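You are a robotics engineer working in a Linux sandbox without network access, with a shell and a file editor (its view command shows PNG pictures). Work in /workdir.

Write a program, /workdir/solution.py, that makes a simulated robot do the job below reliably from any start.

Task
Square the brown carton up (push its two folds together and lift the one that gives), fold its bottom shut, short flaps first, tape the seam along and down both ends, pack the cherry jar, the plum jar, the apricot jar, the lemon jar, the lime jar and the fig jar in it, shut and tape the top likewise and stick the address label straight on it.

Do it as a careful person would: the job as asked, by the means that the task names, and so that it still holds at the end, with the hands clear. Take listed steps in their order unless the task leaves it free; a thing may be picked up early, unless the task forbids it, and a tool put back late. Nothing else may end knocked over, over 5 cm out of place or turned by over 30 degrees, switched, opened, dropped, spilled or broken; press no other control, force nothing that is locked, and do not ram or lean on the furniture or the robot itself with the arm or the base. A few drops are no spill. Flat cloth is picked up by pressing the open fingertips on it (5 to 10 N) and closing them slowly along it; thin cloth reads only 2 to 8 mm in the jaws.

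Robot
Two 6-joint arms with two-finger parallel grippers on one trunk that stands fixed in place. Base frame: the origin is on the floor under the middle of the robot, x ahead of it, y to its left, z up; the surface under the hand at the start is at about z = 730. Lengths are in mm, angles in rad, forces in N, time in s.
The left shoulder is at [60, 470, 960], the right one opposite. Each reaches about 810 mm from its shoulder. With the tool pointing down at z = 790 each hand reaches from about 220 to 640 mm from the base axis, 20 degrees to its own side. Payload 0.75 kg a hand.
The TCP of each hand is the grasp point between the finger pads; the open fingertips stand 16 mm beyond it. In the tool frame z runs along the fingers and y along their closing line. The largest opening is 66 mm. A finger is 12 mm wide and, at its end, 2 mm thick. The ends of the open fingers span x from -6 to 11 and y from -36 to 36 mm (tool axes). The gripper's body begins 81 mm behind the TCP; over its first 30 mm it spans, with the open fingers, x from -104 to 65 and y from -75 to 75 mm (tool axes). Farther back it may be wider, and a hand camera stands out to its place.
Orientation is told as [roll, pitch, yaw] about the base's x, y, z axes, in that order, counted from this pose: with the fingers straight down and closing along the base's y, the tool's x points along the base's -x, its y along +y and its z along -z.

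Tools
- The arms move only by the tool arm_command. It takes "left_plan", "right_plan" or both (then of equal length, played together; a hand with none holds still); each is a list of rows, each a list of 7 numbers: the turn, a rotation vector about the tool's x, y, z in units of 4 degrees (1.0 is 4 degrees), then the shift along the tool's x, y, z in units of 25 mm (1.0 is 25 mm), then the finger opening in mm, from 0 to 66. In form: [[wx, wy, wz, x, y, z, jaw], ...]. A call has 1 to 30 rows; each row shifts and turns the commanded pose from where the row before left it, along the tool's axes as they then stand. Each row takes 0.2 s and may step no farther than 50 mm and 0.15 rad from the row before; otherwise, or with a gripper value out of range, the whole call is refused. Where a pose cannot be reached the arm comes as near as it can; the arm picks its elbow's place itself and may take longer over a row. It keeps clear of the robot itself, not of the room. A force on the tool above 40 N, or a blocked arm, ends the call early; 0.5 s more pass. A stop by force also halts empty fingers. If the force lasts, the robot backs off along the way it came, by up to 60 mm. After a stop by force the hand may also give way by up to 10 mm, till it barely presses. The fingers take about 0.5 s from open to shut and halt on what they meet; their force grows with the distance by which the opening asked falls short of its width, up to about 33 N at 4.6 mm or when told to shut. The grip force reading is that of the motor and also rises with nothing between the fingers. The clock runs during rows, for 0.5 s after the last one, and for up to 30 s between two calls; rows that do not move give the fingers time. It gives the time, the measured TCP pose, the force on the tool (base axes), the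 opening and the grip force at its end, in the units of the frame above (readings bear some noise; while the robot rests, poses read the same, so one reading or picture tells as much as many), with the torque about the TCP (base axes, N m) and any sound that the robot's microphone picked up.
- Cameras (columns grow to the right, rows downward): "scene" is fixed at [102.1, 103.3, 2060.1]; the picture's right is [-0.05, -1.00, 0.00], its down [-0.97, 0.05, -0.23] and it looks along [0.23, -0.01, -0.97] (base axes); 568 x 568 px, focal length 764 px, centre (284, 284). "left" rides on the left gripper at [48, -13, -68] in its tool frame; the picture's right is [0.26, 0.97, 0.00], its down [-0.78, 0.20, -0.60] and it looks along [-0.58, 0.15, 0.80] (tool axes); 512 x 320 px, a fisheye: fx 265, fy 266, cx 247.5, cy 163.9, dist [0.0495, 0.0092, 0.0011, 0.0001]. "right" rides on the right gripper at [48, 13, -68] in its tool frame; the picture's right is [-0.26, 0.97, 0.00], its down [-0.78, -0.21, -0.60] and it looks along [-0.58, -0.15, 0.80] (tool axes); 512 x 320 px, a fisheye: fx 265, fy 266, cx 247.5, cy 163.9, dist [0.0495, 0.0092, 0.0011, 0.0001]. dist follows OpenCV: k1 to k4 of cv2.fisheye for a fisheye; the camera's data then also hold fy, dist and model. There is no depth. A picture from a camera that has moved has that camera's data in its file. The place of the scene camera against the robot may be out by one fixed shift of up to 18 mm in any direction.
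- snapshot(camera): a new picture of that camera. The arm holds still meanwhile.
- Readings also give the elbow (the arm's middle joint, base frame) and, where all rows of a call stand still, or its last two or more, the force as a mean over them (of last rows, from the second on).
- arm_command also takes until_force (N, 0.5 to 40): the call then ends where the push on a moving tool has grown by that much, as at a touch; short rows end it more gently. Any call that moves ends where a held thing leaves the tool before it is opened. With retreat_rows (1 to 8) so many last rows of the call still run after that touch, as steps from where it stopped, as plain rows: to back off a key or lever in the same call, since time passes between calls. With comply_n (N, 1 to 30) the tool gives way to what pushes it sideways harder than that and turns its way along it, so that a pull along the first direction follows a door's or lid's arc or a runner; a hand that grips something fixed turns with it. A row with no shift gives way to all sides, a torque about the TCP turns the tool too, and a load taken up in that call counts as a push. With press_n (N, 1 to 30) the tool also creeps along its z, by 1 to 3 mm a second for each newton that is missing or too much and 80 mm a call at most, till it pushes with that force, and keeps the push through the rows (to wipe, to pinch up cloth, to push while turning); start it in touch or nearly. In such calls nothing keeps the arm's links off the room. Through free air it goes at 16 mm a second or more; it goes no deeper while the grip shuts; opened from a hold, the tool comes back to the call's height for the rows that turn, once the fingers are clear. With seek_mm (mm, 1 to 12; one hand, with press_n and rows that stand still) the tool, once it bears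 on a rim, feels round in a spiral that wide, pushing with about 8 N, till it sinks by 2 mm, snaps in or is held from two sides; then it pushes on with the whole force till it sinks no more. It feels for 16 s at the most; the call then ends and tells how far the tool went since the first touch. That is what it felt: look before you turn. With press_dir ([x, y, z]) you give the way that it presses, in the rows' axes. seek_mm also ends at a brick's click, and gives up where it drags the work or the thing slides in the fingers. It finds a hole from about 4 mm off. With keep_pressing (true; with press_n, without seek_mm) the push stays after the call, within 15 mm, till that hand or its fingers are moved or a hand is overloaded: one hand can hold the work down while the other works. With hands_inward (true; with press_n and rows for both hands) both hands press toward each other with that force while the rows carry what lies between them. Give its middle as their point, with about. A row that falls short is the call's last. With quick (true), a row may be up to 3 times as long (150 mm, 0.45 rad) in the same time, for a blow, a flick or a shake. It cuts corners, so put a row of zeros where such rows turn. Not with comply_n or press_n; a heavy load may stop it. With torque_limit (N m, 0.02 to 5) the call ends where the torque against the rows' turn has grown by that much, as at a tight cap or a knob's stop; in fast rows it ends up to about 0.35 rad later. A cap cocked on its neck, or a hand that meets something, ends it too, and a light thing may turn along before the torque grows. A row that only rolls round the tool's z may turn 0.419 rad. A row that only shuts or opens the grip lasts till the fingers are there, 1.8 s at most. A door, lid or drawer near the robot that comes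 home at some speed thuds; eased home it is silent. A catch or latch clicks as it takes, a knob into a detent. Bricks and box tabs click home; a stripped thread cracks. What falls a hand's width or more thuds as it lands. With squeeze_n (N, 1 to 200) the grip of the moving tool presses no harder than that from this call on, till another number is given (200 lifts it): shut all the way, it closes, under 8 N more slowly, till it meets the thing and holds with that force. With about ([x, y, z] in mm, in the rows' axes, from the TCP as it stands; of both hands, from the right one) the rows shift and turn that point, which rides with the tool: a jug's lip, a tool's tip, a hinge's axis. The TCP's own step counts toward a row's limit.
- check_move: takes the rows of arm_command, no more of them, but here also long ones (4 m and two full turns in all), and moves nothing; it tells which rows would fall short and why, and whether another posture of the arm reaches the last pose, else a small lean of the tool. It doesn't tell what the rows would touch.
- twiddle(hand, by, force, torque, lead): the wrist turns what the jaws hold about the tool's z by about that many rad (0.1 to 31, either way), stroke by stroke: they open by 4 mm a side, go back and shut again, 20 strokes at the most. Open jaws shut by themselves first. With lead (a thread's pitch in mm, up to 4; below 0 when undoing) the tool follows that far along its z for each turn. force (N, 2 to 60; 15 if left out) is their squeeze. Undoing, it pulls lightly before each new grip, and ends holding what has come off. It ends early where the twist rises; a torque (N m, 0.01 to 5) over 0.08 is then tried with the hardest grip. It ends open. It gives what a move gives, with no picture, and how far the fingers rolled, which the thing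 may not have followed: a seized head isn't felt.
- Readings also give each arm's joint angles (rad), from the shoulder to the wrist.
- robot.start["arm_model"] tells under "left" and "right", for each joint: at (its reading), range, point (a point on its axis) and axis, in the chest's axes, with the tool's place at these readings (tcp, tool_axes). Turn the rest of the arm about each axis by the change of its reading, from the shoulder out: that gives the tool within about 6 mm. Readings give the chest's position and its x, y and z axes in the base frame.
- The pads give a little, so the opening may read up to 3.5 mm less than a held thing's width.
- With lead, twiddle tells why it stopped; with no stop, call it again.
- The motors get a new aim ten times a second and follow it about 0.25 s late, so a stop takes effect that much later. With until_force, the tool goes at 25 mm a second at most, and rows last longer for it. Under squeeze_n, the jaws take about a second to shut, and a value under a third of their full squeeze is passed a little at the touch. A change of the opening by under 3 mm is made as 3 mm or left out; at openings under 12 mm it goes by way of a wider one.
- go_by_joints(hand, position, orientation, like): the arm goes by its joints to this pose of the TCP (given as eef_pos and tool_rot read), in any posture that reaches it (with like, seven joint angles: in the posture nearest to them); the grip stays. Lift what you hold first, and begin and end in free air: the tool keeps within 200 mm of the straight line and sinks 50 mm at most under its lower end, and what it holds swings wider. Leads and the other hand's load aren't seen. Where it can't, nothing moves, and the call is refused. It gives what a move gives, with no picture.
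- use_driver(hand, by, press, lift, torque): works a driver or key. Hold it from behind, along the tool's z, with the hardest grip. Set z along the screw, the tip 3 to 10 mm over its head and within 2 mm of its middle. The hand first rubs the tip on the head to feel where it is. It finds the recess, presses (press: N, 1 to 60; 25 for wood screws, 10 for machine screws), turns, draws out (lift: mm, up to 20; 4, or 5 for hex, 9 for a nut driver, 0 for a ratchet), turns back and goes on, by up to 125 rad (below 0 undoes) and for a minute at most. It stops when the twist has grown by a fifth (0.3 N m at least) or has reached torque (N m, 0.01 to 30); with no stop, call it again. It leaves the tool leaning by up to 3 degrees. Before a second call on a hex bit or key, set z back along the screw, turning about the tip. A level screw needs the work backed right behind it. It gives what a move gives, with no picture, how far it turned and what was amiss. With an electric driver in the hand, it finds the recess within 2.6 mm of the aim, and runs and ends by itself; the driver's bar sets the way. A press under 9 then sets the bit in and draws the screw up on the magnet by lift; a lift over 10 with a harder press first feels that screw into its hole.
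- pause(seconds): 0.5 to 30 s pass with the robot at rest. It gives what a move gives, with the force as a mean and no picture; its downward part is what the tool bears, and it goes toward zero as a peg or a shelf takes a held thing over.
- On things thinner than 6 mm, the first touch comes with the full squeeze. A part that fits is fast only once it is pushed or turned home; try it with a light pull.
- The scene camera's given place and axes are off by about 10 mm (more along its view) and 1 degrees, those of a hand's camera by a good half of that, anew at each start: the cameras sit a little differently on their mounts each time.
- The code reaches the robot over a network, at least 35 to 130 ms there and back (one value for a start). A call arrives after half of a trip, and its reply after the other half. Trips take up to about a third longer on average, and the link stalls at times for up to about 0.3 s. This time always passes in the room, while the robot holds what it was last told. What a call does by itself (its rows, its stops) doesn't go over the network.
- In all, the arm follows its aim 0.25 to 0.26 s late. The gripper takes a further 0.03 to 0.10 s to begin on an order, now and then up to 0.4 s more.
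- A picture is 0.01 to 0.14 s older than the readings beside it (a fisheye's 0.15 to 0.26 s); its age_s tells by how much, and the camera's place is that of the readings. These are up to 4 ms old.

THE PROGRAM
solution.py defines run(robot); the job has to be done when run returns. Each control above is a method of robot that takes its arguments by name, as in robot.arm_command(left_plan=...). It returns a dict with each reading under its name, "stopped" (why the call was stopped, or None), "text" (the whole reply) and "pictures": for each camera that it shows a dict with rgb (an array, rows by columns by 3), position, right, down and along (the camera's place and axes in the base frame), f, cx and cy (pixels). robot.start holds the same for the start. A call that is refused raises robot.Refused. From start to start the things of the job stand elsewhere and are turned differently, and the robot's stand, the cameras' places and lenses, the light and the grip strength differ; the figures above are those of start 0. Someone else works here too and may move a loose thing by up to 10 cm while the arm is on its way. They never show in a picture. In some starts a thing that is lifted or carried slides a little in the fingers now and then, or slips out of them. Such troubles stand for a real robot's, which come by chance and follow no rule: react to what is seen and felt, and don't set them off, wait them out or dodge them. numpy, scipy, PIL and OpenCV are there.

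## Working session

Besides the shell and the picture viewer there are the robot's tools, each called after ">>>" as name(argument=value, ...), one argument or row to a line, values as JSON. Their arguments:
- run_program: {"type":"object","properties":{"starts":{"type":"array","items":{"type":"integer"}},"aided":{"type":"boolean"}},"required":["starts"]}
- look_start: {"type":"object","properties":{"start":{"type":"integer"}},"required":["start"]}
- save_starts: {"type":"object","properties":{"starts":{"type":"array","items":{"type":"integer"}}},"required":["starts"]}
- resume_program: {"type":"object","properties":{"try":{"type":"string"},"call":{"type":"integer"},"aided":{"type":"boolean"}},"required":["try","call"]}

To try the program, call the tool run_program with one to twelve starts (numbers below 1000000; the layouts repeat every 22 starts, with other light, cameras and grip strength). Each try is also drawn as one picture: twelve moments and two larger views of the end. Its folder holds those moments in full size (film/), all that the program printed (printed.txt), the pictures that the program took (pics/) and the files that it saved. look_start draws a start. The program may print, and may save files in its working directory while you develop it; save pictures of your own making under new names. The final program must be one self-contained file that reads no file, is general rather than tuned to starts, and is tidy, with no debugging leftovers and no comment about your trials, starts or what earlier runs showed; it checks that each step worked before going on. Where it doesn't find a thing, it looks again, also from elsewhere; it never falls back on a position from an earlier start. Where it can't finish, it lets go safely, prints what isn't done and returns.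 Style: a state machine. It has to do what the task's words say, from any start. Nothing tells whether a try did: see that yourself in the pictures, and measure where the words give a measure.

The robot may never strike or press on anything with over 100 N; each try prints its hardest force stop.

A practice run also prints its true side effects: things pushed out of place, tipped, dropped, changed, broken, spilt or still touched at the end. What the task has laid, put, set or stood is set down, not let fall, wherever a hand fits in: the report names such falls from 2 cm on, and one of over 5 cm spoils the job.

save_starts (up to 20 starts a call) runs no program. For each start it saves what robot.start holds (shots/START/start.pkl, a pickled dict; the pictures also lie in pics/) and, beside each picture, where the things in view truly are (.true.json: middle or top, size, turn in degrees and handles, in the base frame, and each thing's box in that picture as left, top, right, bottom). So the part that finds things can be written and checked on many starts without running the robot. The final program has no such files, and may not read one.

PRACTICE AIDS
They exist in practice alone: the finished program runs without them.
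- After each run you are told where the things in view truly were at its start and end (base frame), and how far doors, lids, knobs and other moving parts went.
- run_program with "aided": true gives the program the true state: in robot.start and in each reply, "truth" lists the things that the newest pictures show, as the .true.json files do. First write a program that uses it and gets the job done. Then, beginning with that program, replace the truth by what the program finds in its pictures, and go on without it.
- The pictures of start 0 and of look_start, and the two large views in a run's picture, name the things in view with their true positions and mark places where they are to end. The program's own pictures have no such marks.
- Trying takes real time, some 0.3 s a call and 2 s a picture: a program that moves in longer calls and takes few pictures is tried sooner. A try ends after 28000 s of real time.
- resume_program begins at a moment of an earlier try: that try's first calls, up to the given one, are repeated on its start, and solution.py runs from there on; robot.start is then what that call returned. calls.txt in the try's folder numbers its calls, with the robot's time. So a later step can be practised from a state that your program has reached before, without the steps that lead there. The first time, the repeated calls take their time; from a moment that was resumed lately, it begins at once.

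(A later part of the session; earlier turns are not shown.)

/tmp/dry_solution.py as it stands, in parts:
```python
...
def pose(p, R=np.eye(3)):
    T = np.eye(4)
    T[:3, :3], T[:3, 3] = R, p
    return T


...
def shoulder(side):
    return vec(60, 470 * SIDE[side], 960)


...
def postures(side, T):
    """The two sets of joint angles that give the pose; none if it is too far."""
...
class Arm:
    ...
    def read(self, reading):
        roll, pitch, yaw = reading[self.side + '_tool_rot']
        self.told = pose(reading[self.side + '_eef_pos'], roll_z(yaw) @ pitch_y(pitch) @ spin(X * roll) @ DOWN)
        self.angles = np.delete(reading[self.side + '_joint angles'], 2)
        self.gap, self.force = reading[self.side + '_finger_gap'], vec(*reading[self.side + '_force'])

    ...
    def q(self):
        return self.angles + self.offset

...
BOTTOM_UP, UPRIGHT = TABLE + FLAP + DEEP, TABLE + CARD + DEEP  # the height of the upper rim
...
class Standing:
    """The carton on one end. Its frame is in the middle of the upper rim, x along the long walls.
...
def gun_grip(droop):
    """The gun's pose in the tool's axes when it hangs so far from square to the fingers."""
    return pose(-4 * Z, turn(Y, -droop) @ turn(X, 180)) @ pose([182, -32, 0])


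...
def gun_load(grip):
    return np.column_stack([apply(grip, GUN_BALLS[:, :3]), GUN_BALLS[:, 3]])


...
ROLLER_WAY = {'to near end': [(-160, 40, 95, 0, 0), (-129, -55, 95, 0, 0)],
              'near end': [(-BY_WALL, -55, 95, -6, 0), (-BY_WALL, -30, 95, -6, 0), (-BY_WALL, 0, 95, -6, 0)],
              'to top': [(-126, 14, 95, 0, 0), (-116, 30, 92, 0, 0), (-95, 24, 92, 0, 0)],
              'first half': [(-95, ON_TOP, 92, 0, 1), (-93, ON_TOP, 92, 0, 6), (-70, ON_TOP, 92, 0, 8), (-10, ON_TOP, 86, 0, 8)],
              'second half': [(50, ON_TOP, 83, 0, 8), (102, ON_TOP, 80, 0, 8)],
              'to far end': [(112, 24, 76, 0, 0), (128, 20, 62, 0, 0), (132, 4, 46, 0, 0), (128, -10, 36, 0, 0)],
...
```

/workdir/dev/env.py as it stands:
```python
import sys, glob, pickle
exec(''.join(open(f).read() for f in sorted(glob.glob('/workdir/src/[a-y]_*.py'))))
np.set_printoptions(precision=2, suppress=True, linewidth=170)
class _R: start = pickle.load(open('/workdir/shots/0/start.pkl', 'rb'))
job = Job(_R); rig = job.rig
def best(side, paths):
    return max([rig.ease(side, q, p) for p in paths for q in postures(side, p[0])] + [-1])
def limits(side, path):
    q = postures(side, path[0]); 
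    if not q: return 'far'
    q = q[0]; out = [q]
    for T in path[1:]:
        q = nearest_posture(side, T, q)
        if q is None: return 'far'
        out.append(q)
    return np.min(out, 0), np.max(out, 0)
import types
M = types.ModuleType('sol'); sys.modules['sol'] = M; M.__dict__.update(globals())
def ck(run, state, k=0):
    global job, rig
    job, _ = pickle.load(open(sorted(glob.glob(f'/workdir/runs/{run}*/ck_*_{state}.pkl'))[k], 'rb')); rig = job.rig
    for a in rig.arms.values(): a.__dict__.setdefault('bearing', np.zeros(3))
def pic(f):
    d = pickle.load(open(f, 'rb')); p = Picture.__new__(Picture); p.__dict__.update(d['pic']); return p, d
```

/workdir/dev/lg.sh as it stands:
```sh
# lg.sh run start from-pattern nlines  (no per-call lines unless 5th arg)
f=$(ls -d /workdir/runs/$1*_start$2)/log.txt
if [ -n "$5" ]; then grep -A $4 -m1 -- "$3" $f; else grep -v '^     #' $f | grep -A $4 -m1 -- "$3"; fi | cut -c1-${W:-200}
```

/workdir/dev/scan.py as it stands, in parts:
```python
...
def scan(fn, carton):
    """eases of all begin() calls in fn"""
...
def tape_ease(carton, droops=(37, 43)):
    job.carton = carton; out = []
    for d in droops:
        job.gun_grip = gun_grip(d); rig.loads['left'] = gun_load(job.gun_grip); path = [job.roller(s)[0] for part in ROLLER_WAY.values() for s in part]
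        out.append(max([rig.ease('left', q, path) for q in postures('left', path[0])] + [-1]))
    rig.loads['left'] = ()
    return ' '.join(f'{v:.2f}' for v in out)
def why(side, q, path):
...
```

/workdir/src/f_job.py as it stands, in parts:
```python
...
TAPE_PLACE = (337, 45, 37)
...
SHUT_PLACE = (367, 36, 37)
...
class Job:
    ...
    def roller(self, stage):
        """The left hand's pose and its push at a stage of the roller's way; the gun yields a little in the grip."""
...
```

View /workdir/v/a.png

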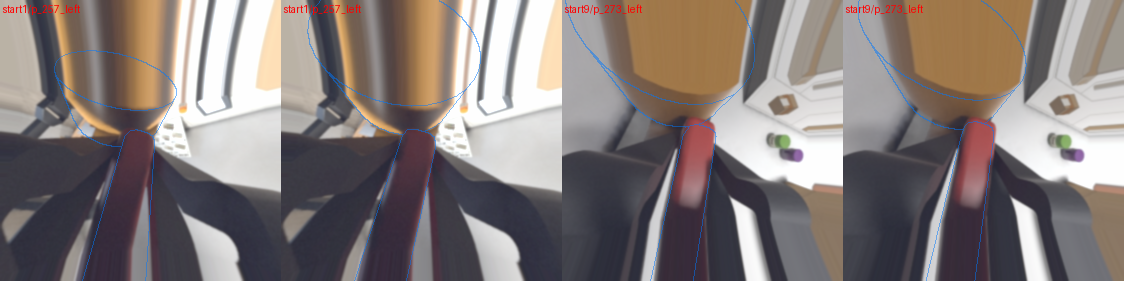

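```bash
cd /workdir; W=175 sh dev/lg.sh 096 1 '^fold_over' 52 all | grep -v '^     #.* n1 ' | sed 's/ t\[[^]]*\]//'; echo; for s in 12 17; do sh dev/lg.sh 096 $s '^fold_over' 13 | sed 's/ t\[[^]]*\]//' | cut -c1-170; done
```

```text
fold_over @741
     #742 r n14 lag[3,7,-2] 1d dq[0.1,1.2,-1.1,2.1,-0.6,-1.0] F[-2,-4,0] g39.8
     #744 r n4 lag[-3,3,2] 1d dq[0.4,-0.2,-0.2,0.1,-0.0,-0.2] F[-1,-5,1] g39.8
     #748 r n9 lag[-3,1,0] 1d dq[0.2,-0.3,0.5,-0.7,0.4,0.7] F[0,-2,4] g39.8
     #749 r n2 lag[-3,1,0] 1d dq[0.2,-0.3,0.5,-0.4,0.4,0.3] F[0,0,2] g9.6
  [1205] caged R e[3,-1,1] 1d F[0,0,2] g10 S[370,33,37,0,76,-7,90,-38]
     #750 l n16 lag[-5,-4,6] 2d dq[0.4,-1.0,1.0,0.6,-0.5,-0.8] F[-10,8,-2] g0.0
     #754 l n10 lag[-7,-4,0] 1d dq[0.5,-0.7,1.6,1.0,-0.8,-0.9] F[1,0,4] g0.0
  [1214] held L e[2,2,8] 1d F[1,0,4] g0 R e[3,-2,-1] 1d F[0,-1,3] g10 S[370,34,37,0,98,-7,92,-38]
     #755 r n9 lag[4,2,19] 2d dq[-0.5,-2.2,0.3,-1.2,0.4,1.7] F[-1,7,0] g10.9
  [1216] 28 L e[0,0,7] 1d F[1,-1,3] g0 R e[-3,-1,1] 1d F[-1,7,0] g11 S[370,36,40,0,99,14,94,-38]
  note: ['stopped in row 6 (right hand): the held thing left the tool; the commanded pose is now the measured one']
     #756 r n6 lag[1,-2,-5] 3d dq[-1.1,0.9,0.8,-5.8,-3.0,7.5] F[-1,-2,5] g9.5
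TROUBLE fold_over a move was cut short: stopped in row 6 (right hand): the held thing left the tool; the commanded pose is now the measured one [1777, 384, 408]
  [1218] at L e[0,1,7] 1d F[-4,2,1] g0 R e[0,-1,1] 0d F[-1,-2,5] g10 S[371,39,42,0,99,31,91,-38]
recover @757
     #759 l n2 lag[-4,0,-9] 1d dq[0.2,0.2,1.2,0.5,-0.7,-0.4] F[-6,4,2] g9.9
     #760 r n2 lag[3,-1,0] 0d dq[-0.2,-0.0,0.1,0.0,-0.3,-0.2] F[-4,-2,4] g19.4
     #761 l n10 lag[-5,-3,-5] 1d dq[0.3,-2.0,5.0,0.6,-2.3,-1.5] F[-7,6,-2] g10.0
     #762 r n10 lag[0,1,14] 2d dq[0.1,-1.5,-0.2,-1.0,-0.0,1.0] F[0,1,-4] g20.1
     #763 l n12 lag[-5,3,4] 1d dq[0.0,-1.7,1.1,0.7,-0.7,0.1] F[4,-4,3] g66.0
     #764 r n2 lag[1,0,16] 2d dq[-0.2,-1.2,-0.2,-1.2,-0.8,1.1] F[0,0,-2] g66.0
     #766 r n7 lag[0,-6,17] 3d dq[-0.5,-2.4,-0.1,-0.0,-0.2,-0.4] F[0,1,-2] g66.0
     #770 l n6 lag[-3,1,-2] 0d dq[-0.1,-0.6,0.8,0.4,-0.0,-0.4] F[4,-2,2] g66.0
     #770 r n6 lag[-2,-2,3] 2d dq[-0.4,-1.6,0.8,0.3,-0.8,-0.0] F[5,2,2] g66.0
  [1238] look 762-771 [0.96] S[347,26,55,-1,76,5,80,-43] err[0.0,0.6,0.7,-1.1,-0.3,-0.5,0.9,0.0]
fold_over @771
     #772 r n11 lag[0,3,0] 1d dq[0.4,0.2,0.3,2.3,-1.2,-1.7] F[1,0,3] g40.0
     #774 r n2 lag[-4,-2,-6] 1d dq[0.3,0.2,0.8,-1.5,0.1,1.4] F[1,1,2] g40.0
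     #778 r n9 lag[-2,-2,-6] 1d dq[0.1,0.5,0.5,-1.1,-0.4,1.1] F[0,0,4] g40.0
     #779 r n2 lag[-3,-1,-5] 1d dq[0.1,0.2,0.5,-1.2,0.2,1.2] F[-1,0,2] g10.0
  [1251] caged R e[3,0,0] 1d F[-1,0,2] g10 S[348,25,54,0,76,4,92,-43]
     #780 l n14 lag[-5,-6,-5] 1d dq[0.4,0.1,1.1,1.3,-1.2,-1.0] F[-6,5,-2] g0.0
     #784 l n10 lag[-10,-3,-11] 1d dq[0.8,0.6,1.4,1.4,-1.0,-0.8] F[2,0,4] g0.0
  [1259] held L e[3,1,6] 0d F[2,0,4] g0 R e[2,-1,-2] 1d F[0,0,2] g10 S[348,25,54,0,102,4,94,-38]
     #785 r n9 lag[0,-2,-5] 1d dq[-0.5,0.6,0.3,-2.0,-1.0,2.6] F[-3,0,4] g10.3
  [1262] 28 L e[2,1,4] 0d F[3,-1,4] g0 R e[-2,-2,-3] 1d F[-3,0,4] g10 S[349,30,59,0,102,17,97,-38]
  note: ['stopped in row 5 (right hand): the held thing left the tool; the commanded pose is now the measured one']
     #786 r n6 lag[-2,-3,-12] 6d dq[-1.6,2.7,0.4,-3.2,-5.7,5.8] F[0,-4,4] g8.8
TROUBLE fold_over a move was cut short: stopped in row 5 (right hand): the held thing left the tool; the commanded pose is now the measured one [1777, 384, 408]
  [1264] at L e[2,1,3] 1d F[1,1,2] g0 R e[0,0,0] 0d F[0,-4,4] g9 S[347,34,61,0,102,30,92,-38]

fold_over @608
  [966] caged R e[1,1,4] 1d F[0,1,2] g10 S[370,32,36,0,76,-6,85,-41]
  [975] held L e[3,-3,3] 1d F[2,-1,5] g0 R e[1,0,2] 0d F[-1,-1,4] g10 S[371,32,36,0,104,-6,87,-42]
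  [977] 28 L e[1,-4,1] 1d F[2,0,4] g0 R e[-2,2,3] 1d F[-1,6,0] g11 S[373,33,38,0,105,14,88,-42]
  [979] 46 L e[1,-4,-1] 1d F[4,-3,4] g0 R e[1,1,6] 1d F[-4,-2,7] g10 S[372,42,45,0,104,32,88,-42]
  note: ['stopped in row 1 (right hand): the held thing left the tool; the commanded pose is now the measured one']
TROUBLE fold_over a move was cut short: stopped in row 1 (right hand): the held thing left the tool; the commanded pose is now the measured one [1779, 384, 408]
  [980] at L e[-1,0,0] 0d F[-2,3,0] g0 R e[1,1,6] 1d F[-1,0,3] g10 S[372,42,45,0,98,33,88,-42]
recover @625
  [1000] look 630-639 [0.95] S[344,24,57,0,76,4,80,-41] err[-0.4,-1.4,0.3,-0.2,-0.5,-1.3,0.6,0.0]
fold_over @639
  [1011] caged R e[2,0,0] 0d F[-1,0,4] g10 S[345,24,56,0,76,5,90,-42]
  [1017] held L e[2,0,4] 0d F[2,0,5] g0 R e[2,0,-1] 0d F[-1,0,3] g10 S[345,24,56,0,102,5,91,-42]
  [1019] 28 L e[1,-1,3] 1d F[2,-1,2] g0 R e[0,1,0] 1d F[-2,1,4] g11 S[346,27,61,0,102,16,91,-42]
fold_over @603
  [955] caged R e[1,2,0] 0d F[0,0,2] g10 S[362,29,36,0,75,-5,91,-40]
  [964] held L e[3,3,7] 1d F[3,-1,4] g0 R e[2,1,-2] 0d F[0,0,2] g10 S[363,29,36,0,100,-5,93,-40]
  [966] 28 L e[2,1,6] 1d F[3,-1,3] g0 R e[-3,0,0] 0d F[1,7,-2] g10 S[363,32,39,0,100,16,93,-40]
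  [968] 46 L e[1,1,6] 1d F[2,1,2] g0 R e[0,0,6] 1d F[-5,-5,14] g9 S[363,32,39,0,100,36,94,-40]
  [978] taken L e[1,2,2] 0d F[-6,8,3] g0 R e[1,0,6] 1d F[-1,0,11] g8 S[363,32,39,0,86,42,95,-40]
  [982] out L e[2,0,3] 1d F[-6,5,3] g0 R e[1,1,4] 1d F[2,5,-4] g20 S[365,28,39,0,86,40,86,-40]
  [985] pinned L e[3,-1,9] 2d F[-4,5,24] g0 R e[0,1,5] 1d F[1,4,-4] g20 S[365,28,39,0,90,90,90,-40]
  [1005] both L e[4,-1,9] 2d F[-5,6,29] g0 R e[2,5,14] 2d F[0,0,13] g0 S[365,28,39,0,90,90,90,90]
  [1015] look 637-643 [0.95] S[367,29,39,0,87,51,87,50] err[1.8,0.7,0.2,0.3,-0.1,-1.8,-0.2,-1.5]
fetch_gun @643
  [1027] gun [617,383,756] -13 err[5.0,3.0,-2.8][-0.1,0.1,-0.3]
  [1036] pinched 21.7 L e[4,-1,-2] 0d F[-4,0,5] g22 S[366,29,39,0,87,51,87,50]
  [1040] grip [148,33,98] droop 35 err[5.4,2.5,-3.8][0.0,0.5,-0.2]
```

```bash
cd /workdir; grep -v '^     #' runs/096_start0/log.txt | grep -E '^[a-zA-Z]|look' | sed 's/ err.*//' | tr '\n' ' ' | sed 's/  */ /g' | cut -c1-4500
```

```text
survey @0 [45] look 24-30 [0.98] L[408,258,0,2] make_room @31 TROUBLE make_room a move was cut short: stopped in row 1 (right hand): the held thing left the tool; the commanded pose is now the measured one [1596, 1589, 1576, 868, 2292, 863, 851, 408] recover @43 [72] look 47-53 [0.98] L[408,258,0,2] make_room @53 make_room @62 make_room @82 make_room @101 slide @101 [155] look 109-115 [0.97] L[409,207,-12,2] make_room @115 square @115 [204] look 140-146 [0.98] L[410,210,-11,0] make_room @146 square @146 TROUBLE square the carton does not give [1636, 1670] recover @167 [249] look 172-178 [0.98] L[404,205,-10,1] make_room @178 square @178 [299] look 204-210 [0.96] L[388,183,-12,85] stand @210 [325] look 220-226 [0.91] S[353,126,48,-7,0,0,0,0] crease @226 [346] look 235-241 [0.9] S[354,109,50,-6,18,-4,-1,1] crease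 @241 [367] look 249-255 [0.91] S[352,117,49,-6,18,-3,18,1] fold_short @255 [396] look 264-270 [0.93] S[354,118,49,-3,76,-3,79,1] fold_long @270 [448] look 287-294 [0.93] S[335,43,34,0,85,-1,85,31] fold_last @294 [478] look 302-308 [0.95] S[335,41,35,0,85,31,85,29] press_long @308 [502] look 316-322 [0.96] S[339,39,36,0,85,50,85,49] fetch_gun @322 TROUBLE fetch_gun a move was cut short: stopped in row 16 (left hand): the held thing left the tool; the commanded pose is now the measured one [1867, 384, 408] recover @360 [566] look 364-370 [0.96] S[339,39,35,0,85,50,85,49] fetch_gun @370 aim_gun @409 hold_shut @416 tape @423 return_gun @467 [725] look 474-480 [0.92] S[335,39,39,1,85,90,85,90] flip @480 [789] look 505-514 [0.94] S[381,92,11,2,0,0,0,0] draw_near @514 [809] look 523-529 [0.96] S[349,4,43,-1,2,0,-1,2] spread @529 [841] look 539-545 [0.96] S[350,4,43,0,2,-41,-1,-40] spread @545 [867] look 554-560 [0.97] S[351,5,42,0,-48,-41,-43,-40] pack @560 [902] look 575-581 [0.97] S[347,5,42,0,-48,-41,-43,-40] pack @581 [932] look 598-604 [0.97] S[348,6,42,1,-48,-41,-43,-40] pack @604 [967] look 624-630 [0.97] S[354,4,43,0,-48,-41,-43,-40] pack @630 [1006] look 648-654 [0.97] S[354,9,44,0,-48,-41,-43,-40] pack @654 [1041] look 673-679 [0.96] S[342,-3,40,1,-48,-41,-43,-40] pack @679 [1078] look 696-702 [0.96] S[346,-3,40,2,-48,-41,-43,-40] pack @702 [1112] look 720-726 [0.97] S[339,-1,37,1,-48,-41,-43,-40] pack @726 [1144] look 745-751 [0.96] S[335,-9,38,1,-48,-41,-43,-40] fold_short @751 TROUBLE fold_short the left hand has no way to work at [488. 109. 946.] [1753, 1744, 867, 808] 
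```

```bash
cd /workdir; cat dev/scan.py; cat dev/dry.py dev/dryall.sh
```

```text
exec(open('/workdir/dev/env.py').read())
class Done(Exception): pass
def scan(fn, carton):
    """eases of all begin() calls in fn"""
    log = []
    def begin(jaw=None, **choices):
        out = []
        for side, paths in choices.items():
            e = [(rig.ease(side, q, p), k, j) for k, p in enumerate(paths) for j, q in enumerate(postures(side, p[0]))] or [(-1, 0, 0)]
            v, k, j = max(e, key=lambda t: t[0] - 0.05 * t[2]); log.append(f'{side[0]}{v:.2f}' + ('f' if j else '')); out.append(paths[k])
        return out
    rig.begin = begin
    for n in ('move', 'grip', 'park', 'settle'): setattr(rig, n, lambda *a, **k: None)
    job.look = job.note = job.feel_gun = lambda *a, **k: None
    job.carton = carton
    job.expect = lambda c: None
    fn(); return ' '.join(log)
def tape_ease(carton, droops=(37, 43)):
    job.carton = carton; out = []
    for d in droops:
        job.gun_grip = gun_grip(d); rig.loads['left'] = gun_load(job.gun_grip); path = [job.roller(s)[0] for part in ROLLER_WAY.values() for s in part]
        out.append(max([rig.ease('left', q, path) for q in postures('left', path[0])] + [-1]))
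    rig.loads['left'] = ()
    return ' '.join(f'{v:.2f}' for v in out)
def why(side, q, path):
    w = {}
    for A, B in zip(path[:1] + path, path):
        for T in between(A, B, steps(A, B, 40, 8)):
            last, q = q, nearest_posture(side, T, q)
            if q is None: return 'far'
            points, radii = arm_balls(side, q, rig.loads[side])
            d = {f'q{i}': min(q[i] - RANGE[i, 0], RANGE[i, 1] - q[i]) for i in range(6)}
            d['elbow'] = (60 + math.sin(q[0]) * math.sin(q[1] + ELBOW_BEND) * UPPER_ARM) / 100 if side == 'left' and q[0] > 0 else 1
            d['bend'] = 2 * wrist_bend(last, q)[0] - 0.1
            for k, b in zip(('stand', 'leaflet'), ROOM[1:]): d[k] = 0.1 + np.min(b.distance(points) - radii) / 100
            for k, v in d.items(): w[k] = min(w.get(k, 9), v)
    return ' '.join(f'{k}={v:.2f}' for k, v in w.items() if v < 0.3)
"""dry run of solution.py on a kinematic stand-in"""
import sys, pickle, time
sys.path.insert(0, '/workdir/dev')
exec(compile(open('/tmp/dry_solution.py').read(), 'solution.py', 'exec'))
from layouts import flat, true_things
DRY = True; st = int(sys.argv[1]) if len(sys.argv) > 1 else 0
c, yaw, a, b = flat(st); DRY_FLAT = (*(c + 75 * b), yaw, 2)
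PLAY[:] = 0; SAG[:] = 0; STIFFNESS[:] = 1e9
class Fake:
    class Refused(Exception): pass
    def __init__(s):
        s.start = pickle.load(open(f'/workdir/shots/{st}/start.pkl', 'rb')); s.start.pop('truth', None); s.t = 0; s.q = {k: np.delete(s.start[k + '_joint angles'], 2) for k in SIDE}; s.jaw = {k: 66 for k in SIDE}; s.worst = {}
    def reply(s):
        r = dict(s.start, text='', stopped=None, time=s.t)
        for k in SIDE:
            T = forward(k, s.q[k]); R = T[:3, :3] @ DOWN
            r.update({k + '_eef_pos': T[:3, 3], k + '_joint angles': np.insert(s.q[k], 2, 0), k + '_finger_gap': s.jaw[k], k + '_tool_rot': [math.atan2(R[2, 1], R[2, 2]), -math.asin(np.clip(R[2, 0], -1, 1)), math.atan2(R[1, 0], R[0, 0])]})
        return r
    def arm_command(s, **p):
        plans = {k: p[k + '_plan'] for k in SIDE if k + '_plan' in p}; n = len(next(iter(plans.values()))); s.t += 0.2 * n + 0.7
        for i in range(n):
            for k, rows in plans.items():
                r = rows[i]; q = nearest_posture(k, forward(k, s.q[k]) @ pose(np.array(r[3:6]) * 25, spin(np.radians(r[:3]) * 4)), s.q[k]); s.q[k] = q; s.jaw[k] = r[6]
                w = s.worst.setdefault(G.state, {}); w[k] = min(w.get(k, 9), margin(k, q)); pts, rad = arm_balls(k, q)
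                w['room'] = min(w.get('room', 999), min((bl.distance(pts[2:]) - rad[2:] + (50 if j == 0 else 0)).min() for j, bl in enumerate(ROOM)))
            (p1, r1), (p2, r2) = [arm_balls(k, s.q[k]) for k in SIDE]; w['arms'] = min(w.get('arms', 999), (np.linalg.norm(p1[:, None] - p2, axis=-1) - r1[:, None] - r2).min()); w['t'] = s.t
        return s.reply()
    def go_by_joints(s, hand, like, **k): s.q[hand] = np.delete(like, 2); s.t += 2; return s.reply()
    def pause(s, seconds): s.t += seconds; return s.reply()
    def snapshot(s, camera): return s.reply()
def calibrate(rig, pictures): return {k: vec(*true_things(st)[k + ' jar']['centre'][:2], LID_LEVEL) for k in JARS if k + ' jar' in true_things(st)}
_init = Job.__init__
def _i(self, robot):
    global G, JOB; _init(self, robot); G = self.rig; JOB = self
Job.__init__ = _i
exec(open('/workdir/dev/dry_stubs.py').read())
LOG = []; import faulthandler; faulthandler.dump_traceback_later(100, exit=True)
_log = lambda *a: (LOG.append(str(a[0]).split()[0]), a[0] == 'TROUBLE' and print(*a))
R = Fake(); t0 = time.time(); run(R)
if 'v' in sys.argv:
    for k, w in R.worst.items(): print(f'{k:12s}', ' '.join(f'{a}={b:.2f}' if a in SIDE else f'{a}={b:.0f}' for a, b in w.items()))
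print(f"start {st}: {G.state} t={R.t:.0f} jar moves {getattr(R, 'moves', 0)} slides {LOG.count('slide')} cpu {time.time() - t0:.0f}", {k: (round(w['room']), round(w['arms'])) for k, w in R.worst.items() if w['room'] < -5 or w['arms'] < -10})
cd /workdir; cp solution.py /tmp/dry_solution.py
(for s in 0 1 2 3 4 5 6 7 8 9 10; do timeout 150 python3 dev/dry.py $s 2>&1 | tail -3; done > /tmp/d1.txt) &
(for s in 11 12 13 14 15 16 17 18 19 20 21; do timeout 150 python3 dev/dry.py $s 2>&1 | tail -3; done > /tmp/d2.txt) &
wait; cat /tmp/d1.txt /tmp/d2.txt
```

```bash
cd /workdir; cat > /tmp/s1.py <<'E'
exec(open('/workdir/dev/scan.py').read())
job.packed={}; job.label=pose([620,-110,805])
def row(fn,flaps,rim,xs,ys,yaws):
    for yaw in yaws:
        for y in ys:
            print(f' yaw{yaw} y{y}:', ' | '.join(scan(fn,Standing(x,y,yaw,0,*flaps,rim=rim)) for x in xs))
print('fold_short top x=340,355,370,385'); row(job.fold_short,(-46,-40,-44,-40),UPRIGHT,(340,355,370,385),(-10,15,40),(32,38,44))
print('fold_over'); row(job.fold_over,(76,-5,78,-40),UPRIGHT,(350,367,385),(18,36,54),(31,37,43))
E
timeout 550 python3 /tmp/s1.py &
cat > /tmp/s2.py <<'E'
exec(open('/workdir/dev/scan.py').read())
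out=[]
for rim,P in ((BOTTOM_UP,TAPE_PLACE),(UPRIGHT,SHUT_PLACE)):
    out.append(f'tape {rim}')
    for dyaw in (-7,0,7):
        for dy in (-18,0,18):
            out.append(f' {dyaw} {dy}: '+' | '.join(tape_ease(Standing(P[0]+dx,P[1]+dy,P[2]+dyaw,0,85,50,85,50,rim=rim),(36,45,55))+' '+scan(job.hold_shut,job.carton) for dx in (-18,0,18)))
print('\n'.join(out))
E
timeout 550 python3 /tmp/s2.py; wait
```

```text
fold_short top x=340,355,370,385
 yaw32 y-10: l-1.00 r0.31 | l-1.00 r0.35 | l-1.00 r0.35 | l-1.00 r0.35
 yaw32 y15: l-1.00 r0.31 | l-1.00 r0.35 | l-1.00 r0.35 | l-1.00 r0.35
 yaw32 y40: l-1.00 r0.31 | l-1.00 r0.35 | l-1.00 r0.35 | l-1.00 r0.35
 yaw38 y-10: l-1.00 r0.35 | l-1.00 r0.35 | l-1.00 r0.35 | l-1.00 r0.35
 yaw38 y15: l0.20 r0.35 | l-1.00 r0.35 | l-1.00 r0.35 | l-1.00 r0.35
 yaw38 y40: l0.26 r0.35 | l0.18 r0.35 | l-1.00 r0.35 | l-1.00 r0.35
 yaw44 y-10: l0.26 r0.35 | l0.22 r0.35 | l-1.00 r0.34 | l-1.00 r0.30
 yaw44 y15: l0.32 r0.35 | l0.24 r0.35 | l0.21 r0.35 | l-1.00 r0.35
 yaw44 y40: l0.35 r0.35 | l0.30 r0.35 | l0.28 r0.35 | l0.16 r0.35
fold_over
 yaw31 y18: r0.19f l0.21 l0.35 r0.35 | r0.30f l-1.00 l0.35 r0.35 | r0.35f l-1.00 l0.35 r0.35
 yaw31 y36: r0.19f l0.35 l0.34 r0.35 | r0.30f l0.20 l0.35 r0.35 | r0.35f l-1.00 l0.35 r0.33
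 yaw31 y54: r0.19f l0.35 l0.31 r0.35 | r0.30f l0.34 l0.35 r0.34 | r0.35f l0.16 l0.24 r0.28
 yaw37 y18: r0.21f l0.35 l0.35 r0.35 | r0.31f l0.23 l0.35 r0.35 | r0.35f l-1.00 l0.35 r0.29
 yaw37 y36: r0.21f l0.35 l0.30 r0.35 | r0.31f l0.35 l0.33 r0.31 | r0.35f l0.20 l0.35 r0.25
 yaw37 y54: r0.21f l0.35 l0.25 r0.31 | r0.31f l0.35 l0.29 r0.26 | r0.35f l0.34 l0.34 r0.19
 yaw43 y18: r0.25f l0.35 l0.21 r0.32 | r0.34f l0.35 l0.35 r0.26 | r0.35f l0.23 l0.35 r-0.01
 yaw43 y36: r0.25f l0.35 l0.35 r0.28 | r0.34f l0.35 l0.35 r0.16 | r0.35f l0.35 l0.35 r-1.00
 yaw43 y54: r0.25f l0.35 l0.29 r0.22 | r0.34f l0.35 l0.30 r-1.00 | r0.35f l0.35 l0.33 r-1.00
tape 917.0
 -7 -18: 0.25 0.25 -1.00 r0.35 | 0.34 0.33 -1.00 r0.35 | 0.35 0.04 -1.00 r0.35
 -7 0: 0.25 0.25 0.06 r0.35 | 0.34 0.34 -1.00 r0.35 | 0.35 0.16 -1.00 r0.35
 -7 18: 0.25 0.25 0.18 r0.35 | 0.34 0.34 -1.00 r0.35 | 0.35 0.24 -1.00 r0.35
 0 -18: 0.30 0.30 0.29 r0.35 | 0.35 0.35 0.28 r0.35 | 0.35 0.35 0.05 r0.35
 0 0: 0.30 0.30 0.30 r0.35 | 0.35 0.35 0.35 r0.35 | 0.35 0.35 0.16 r0.33
 0 18: 0.30 0.30 0.30 r0.35 | 0.35 0.35 0.35 r0.33 | 0.35 0.35 0.24 r0.22
 7 -18: 0.35 0.35 -1.00 r0.35 | 0.35 0.35 -1.00 r0.35 | 0.35 0.33 -1.00 r0.30
 7 0: 0.35 0.35 0.10 r0.35 | 0.35 0.35 0.08 r0.30 | 0.35 0.35 0.03 r0.12
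 7 18: 0.35 0.35 0.35 r0.29 | 0.35 0.35 0.35 r0.10 | 0.35 0.35 0.33 r-1.00
tape 845.0
 -7 -18: 0.05 0.05 0.05 r0.35 | 0.10 0.10 -1.00 r0.33 | 0.20 0.12 -1.00 r0.28
 -7 0: 0.05 0.05 0.05 r0.33 | 0.10 0.10 -1.00 r0.29 | 0.20 0.15 -1.00 r0.24
 -7 18: 0.05 0.05 0.05 r0.29 | 0.10 0.10 -1.00 r0.24 | 0.20 0.18 -1.00 r0.18
 0 -18: 0.08 0.08 0.08 r0.31 | 0.17 0.17 0.17 r0.26 | 0.29 0.29 0.21 r0.20
 0 0: 0.08 0.08 0.08 r0.26 | 0.17 0.17 0.17 r0.21 | 0.29 0.29 0.24 r0.15
 0 18: 0.08 0.08 0.08 r0.21 | 0.17 0.17 0.17 r0.15 | 0.29 0.29 0.26 r0.07
 7 -18: 0.16 0.16 0.16 r0.24 | 0.27 0.27 0.27 r0.18 | 0.35 0.35 0.24 r0.10
 7 0: 0.16 0.16 0.16 r0.18 | 0.27 0.27 0.27 r0.11 | 0.35 0.35 0.35 r0.01
 7 18: 0.16 0.16 0.16 r0.11 | 0.27 0.27 0.27 r0.02 | 0.35 0.35 0.35 r-1.00
```

```bash
cd /workdir; cat > /tmp/s2.py <<'E'
exec(open('/workdir/dev/scan.py').read())
for rim,P in ((BOTTOM_UP,TAPE_PLACE),(UPRIGHT,SHUT_PLACE)):
  for dyaw in (-7,0,7):
    job.carton=Standing(P[0],P[1],P[2]+dyaw,0,85,50,85,50,rim=rim)
    for d in (37,55):
        job.gun_grip=gun_grip(d); rig.loads['left']=gun_load(job.gun_grip)
        st=[(-165,90,95,0,0)]+[s for part in ROLLER_WAY.values() for s in part]; o=[]
        for s in st:
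            T=job.roller(s)[0]; w=np.linalg.norm(T[:3,3]-200*T[:3,2]-shoulder('left')); q=postures('left',T)
            y=why('left',q[0],[T]) if q else 'far'
            if y: o.append(f'{s[:2]} {w:.0f} {y}')
        print(rim,dyaw,d,'; '.join(o))
E
timeout 550 python3 /tmp/s2.py | cut -c1-420
```

```text
917.0 -7 37 
917.0 -7 55 (128, -10) 597 q2=0.18; (120.5, -12) 593 q2=0.27; (145, 70) 617 far
917.0 0 37 
917.0 0 55 (-165, 90) 610 far
917.0 7 37 
917.0 7 55 (-165, 90) 634 far; (-160, 40) 602 q2=0.08
845.0 -7 37 (-129, -55) 417 stand=0.10; (-120.5, -55) 416 stand=0.15
845.0 -7 55 (-129, -55) 472 stand=0.10; (-120.5, -55) 471 stand=0.15; (132, 4) 596 q1=0.29 q2=0.21; (128, -10) 611 far; (120.5, -12) 607 far; (120.5, -35) 604 q1=0.04 q2=-0.00; (120.5, -60) 602 q1=0.04 q2=0.08; (145, 70) 611 far
845.0 0 37 (-129, -55) 445 stand=0.17; (-120.5, -55) 443 stand=0.23
845.0 0 55 (-129, -55) 497 stand=0.17; (-120.5, -55) 496 stand=0.23
845.0 7 37 (-129, -55) 473 stand=0.27
845.0 7 55 (-165, 90) 603 q2=0.05; (-129, -55) 522 stand=0.27
```

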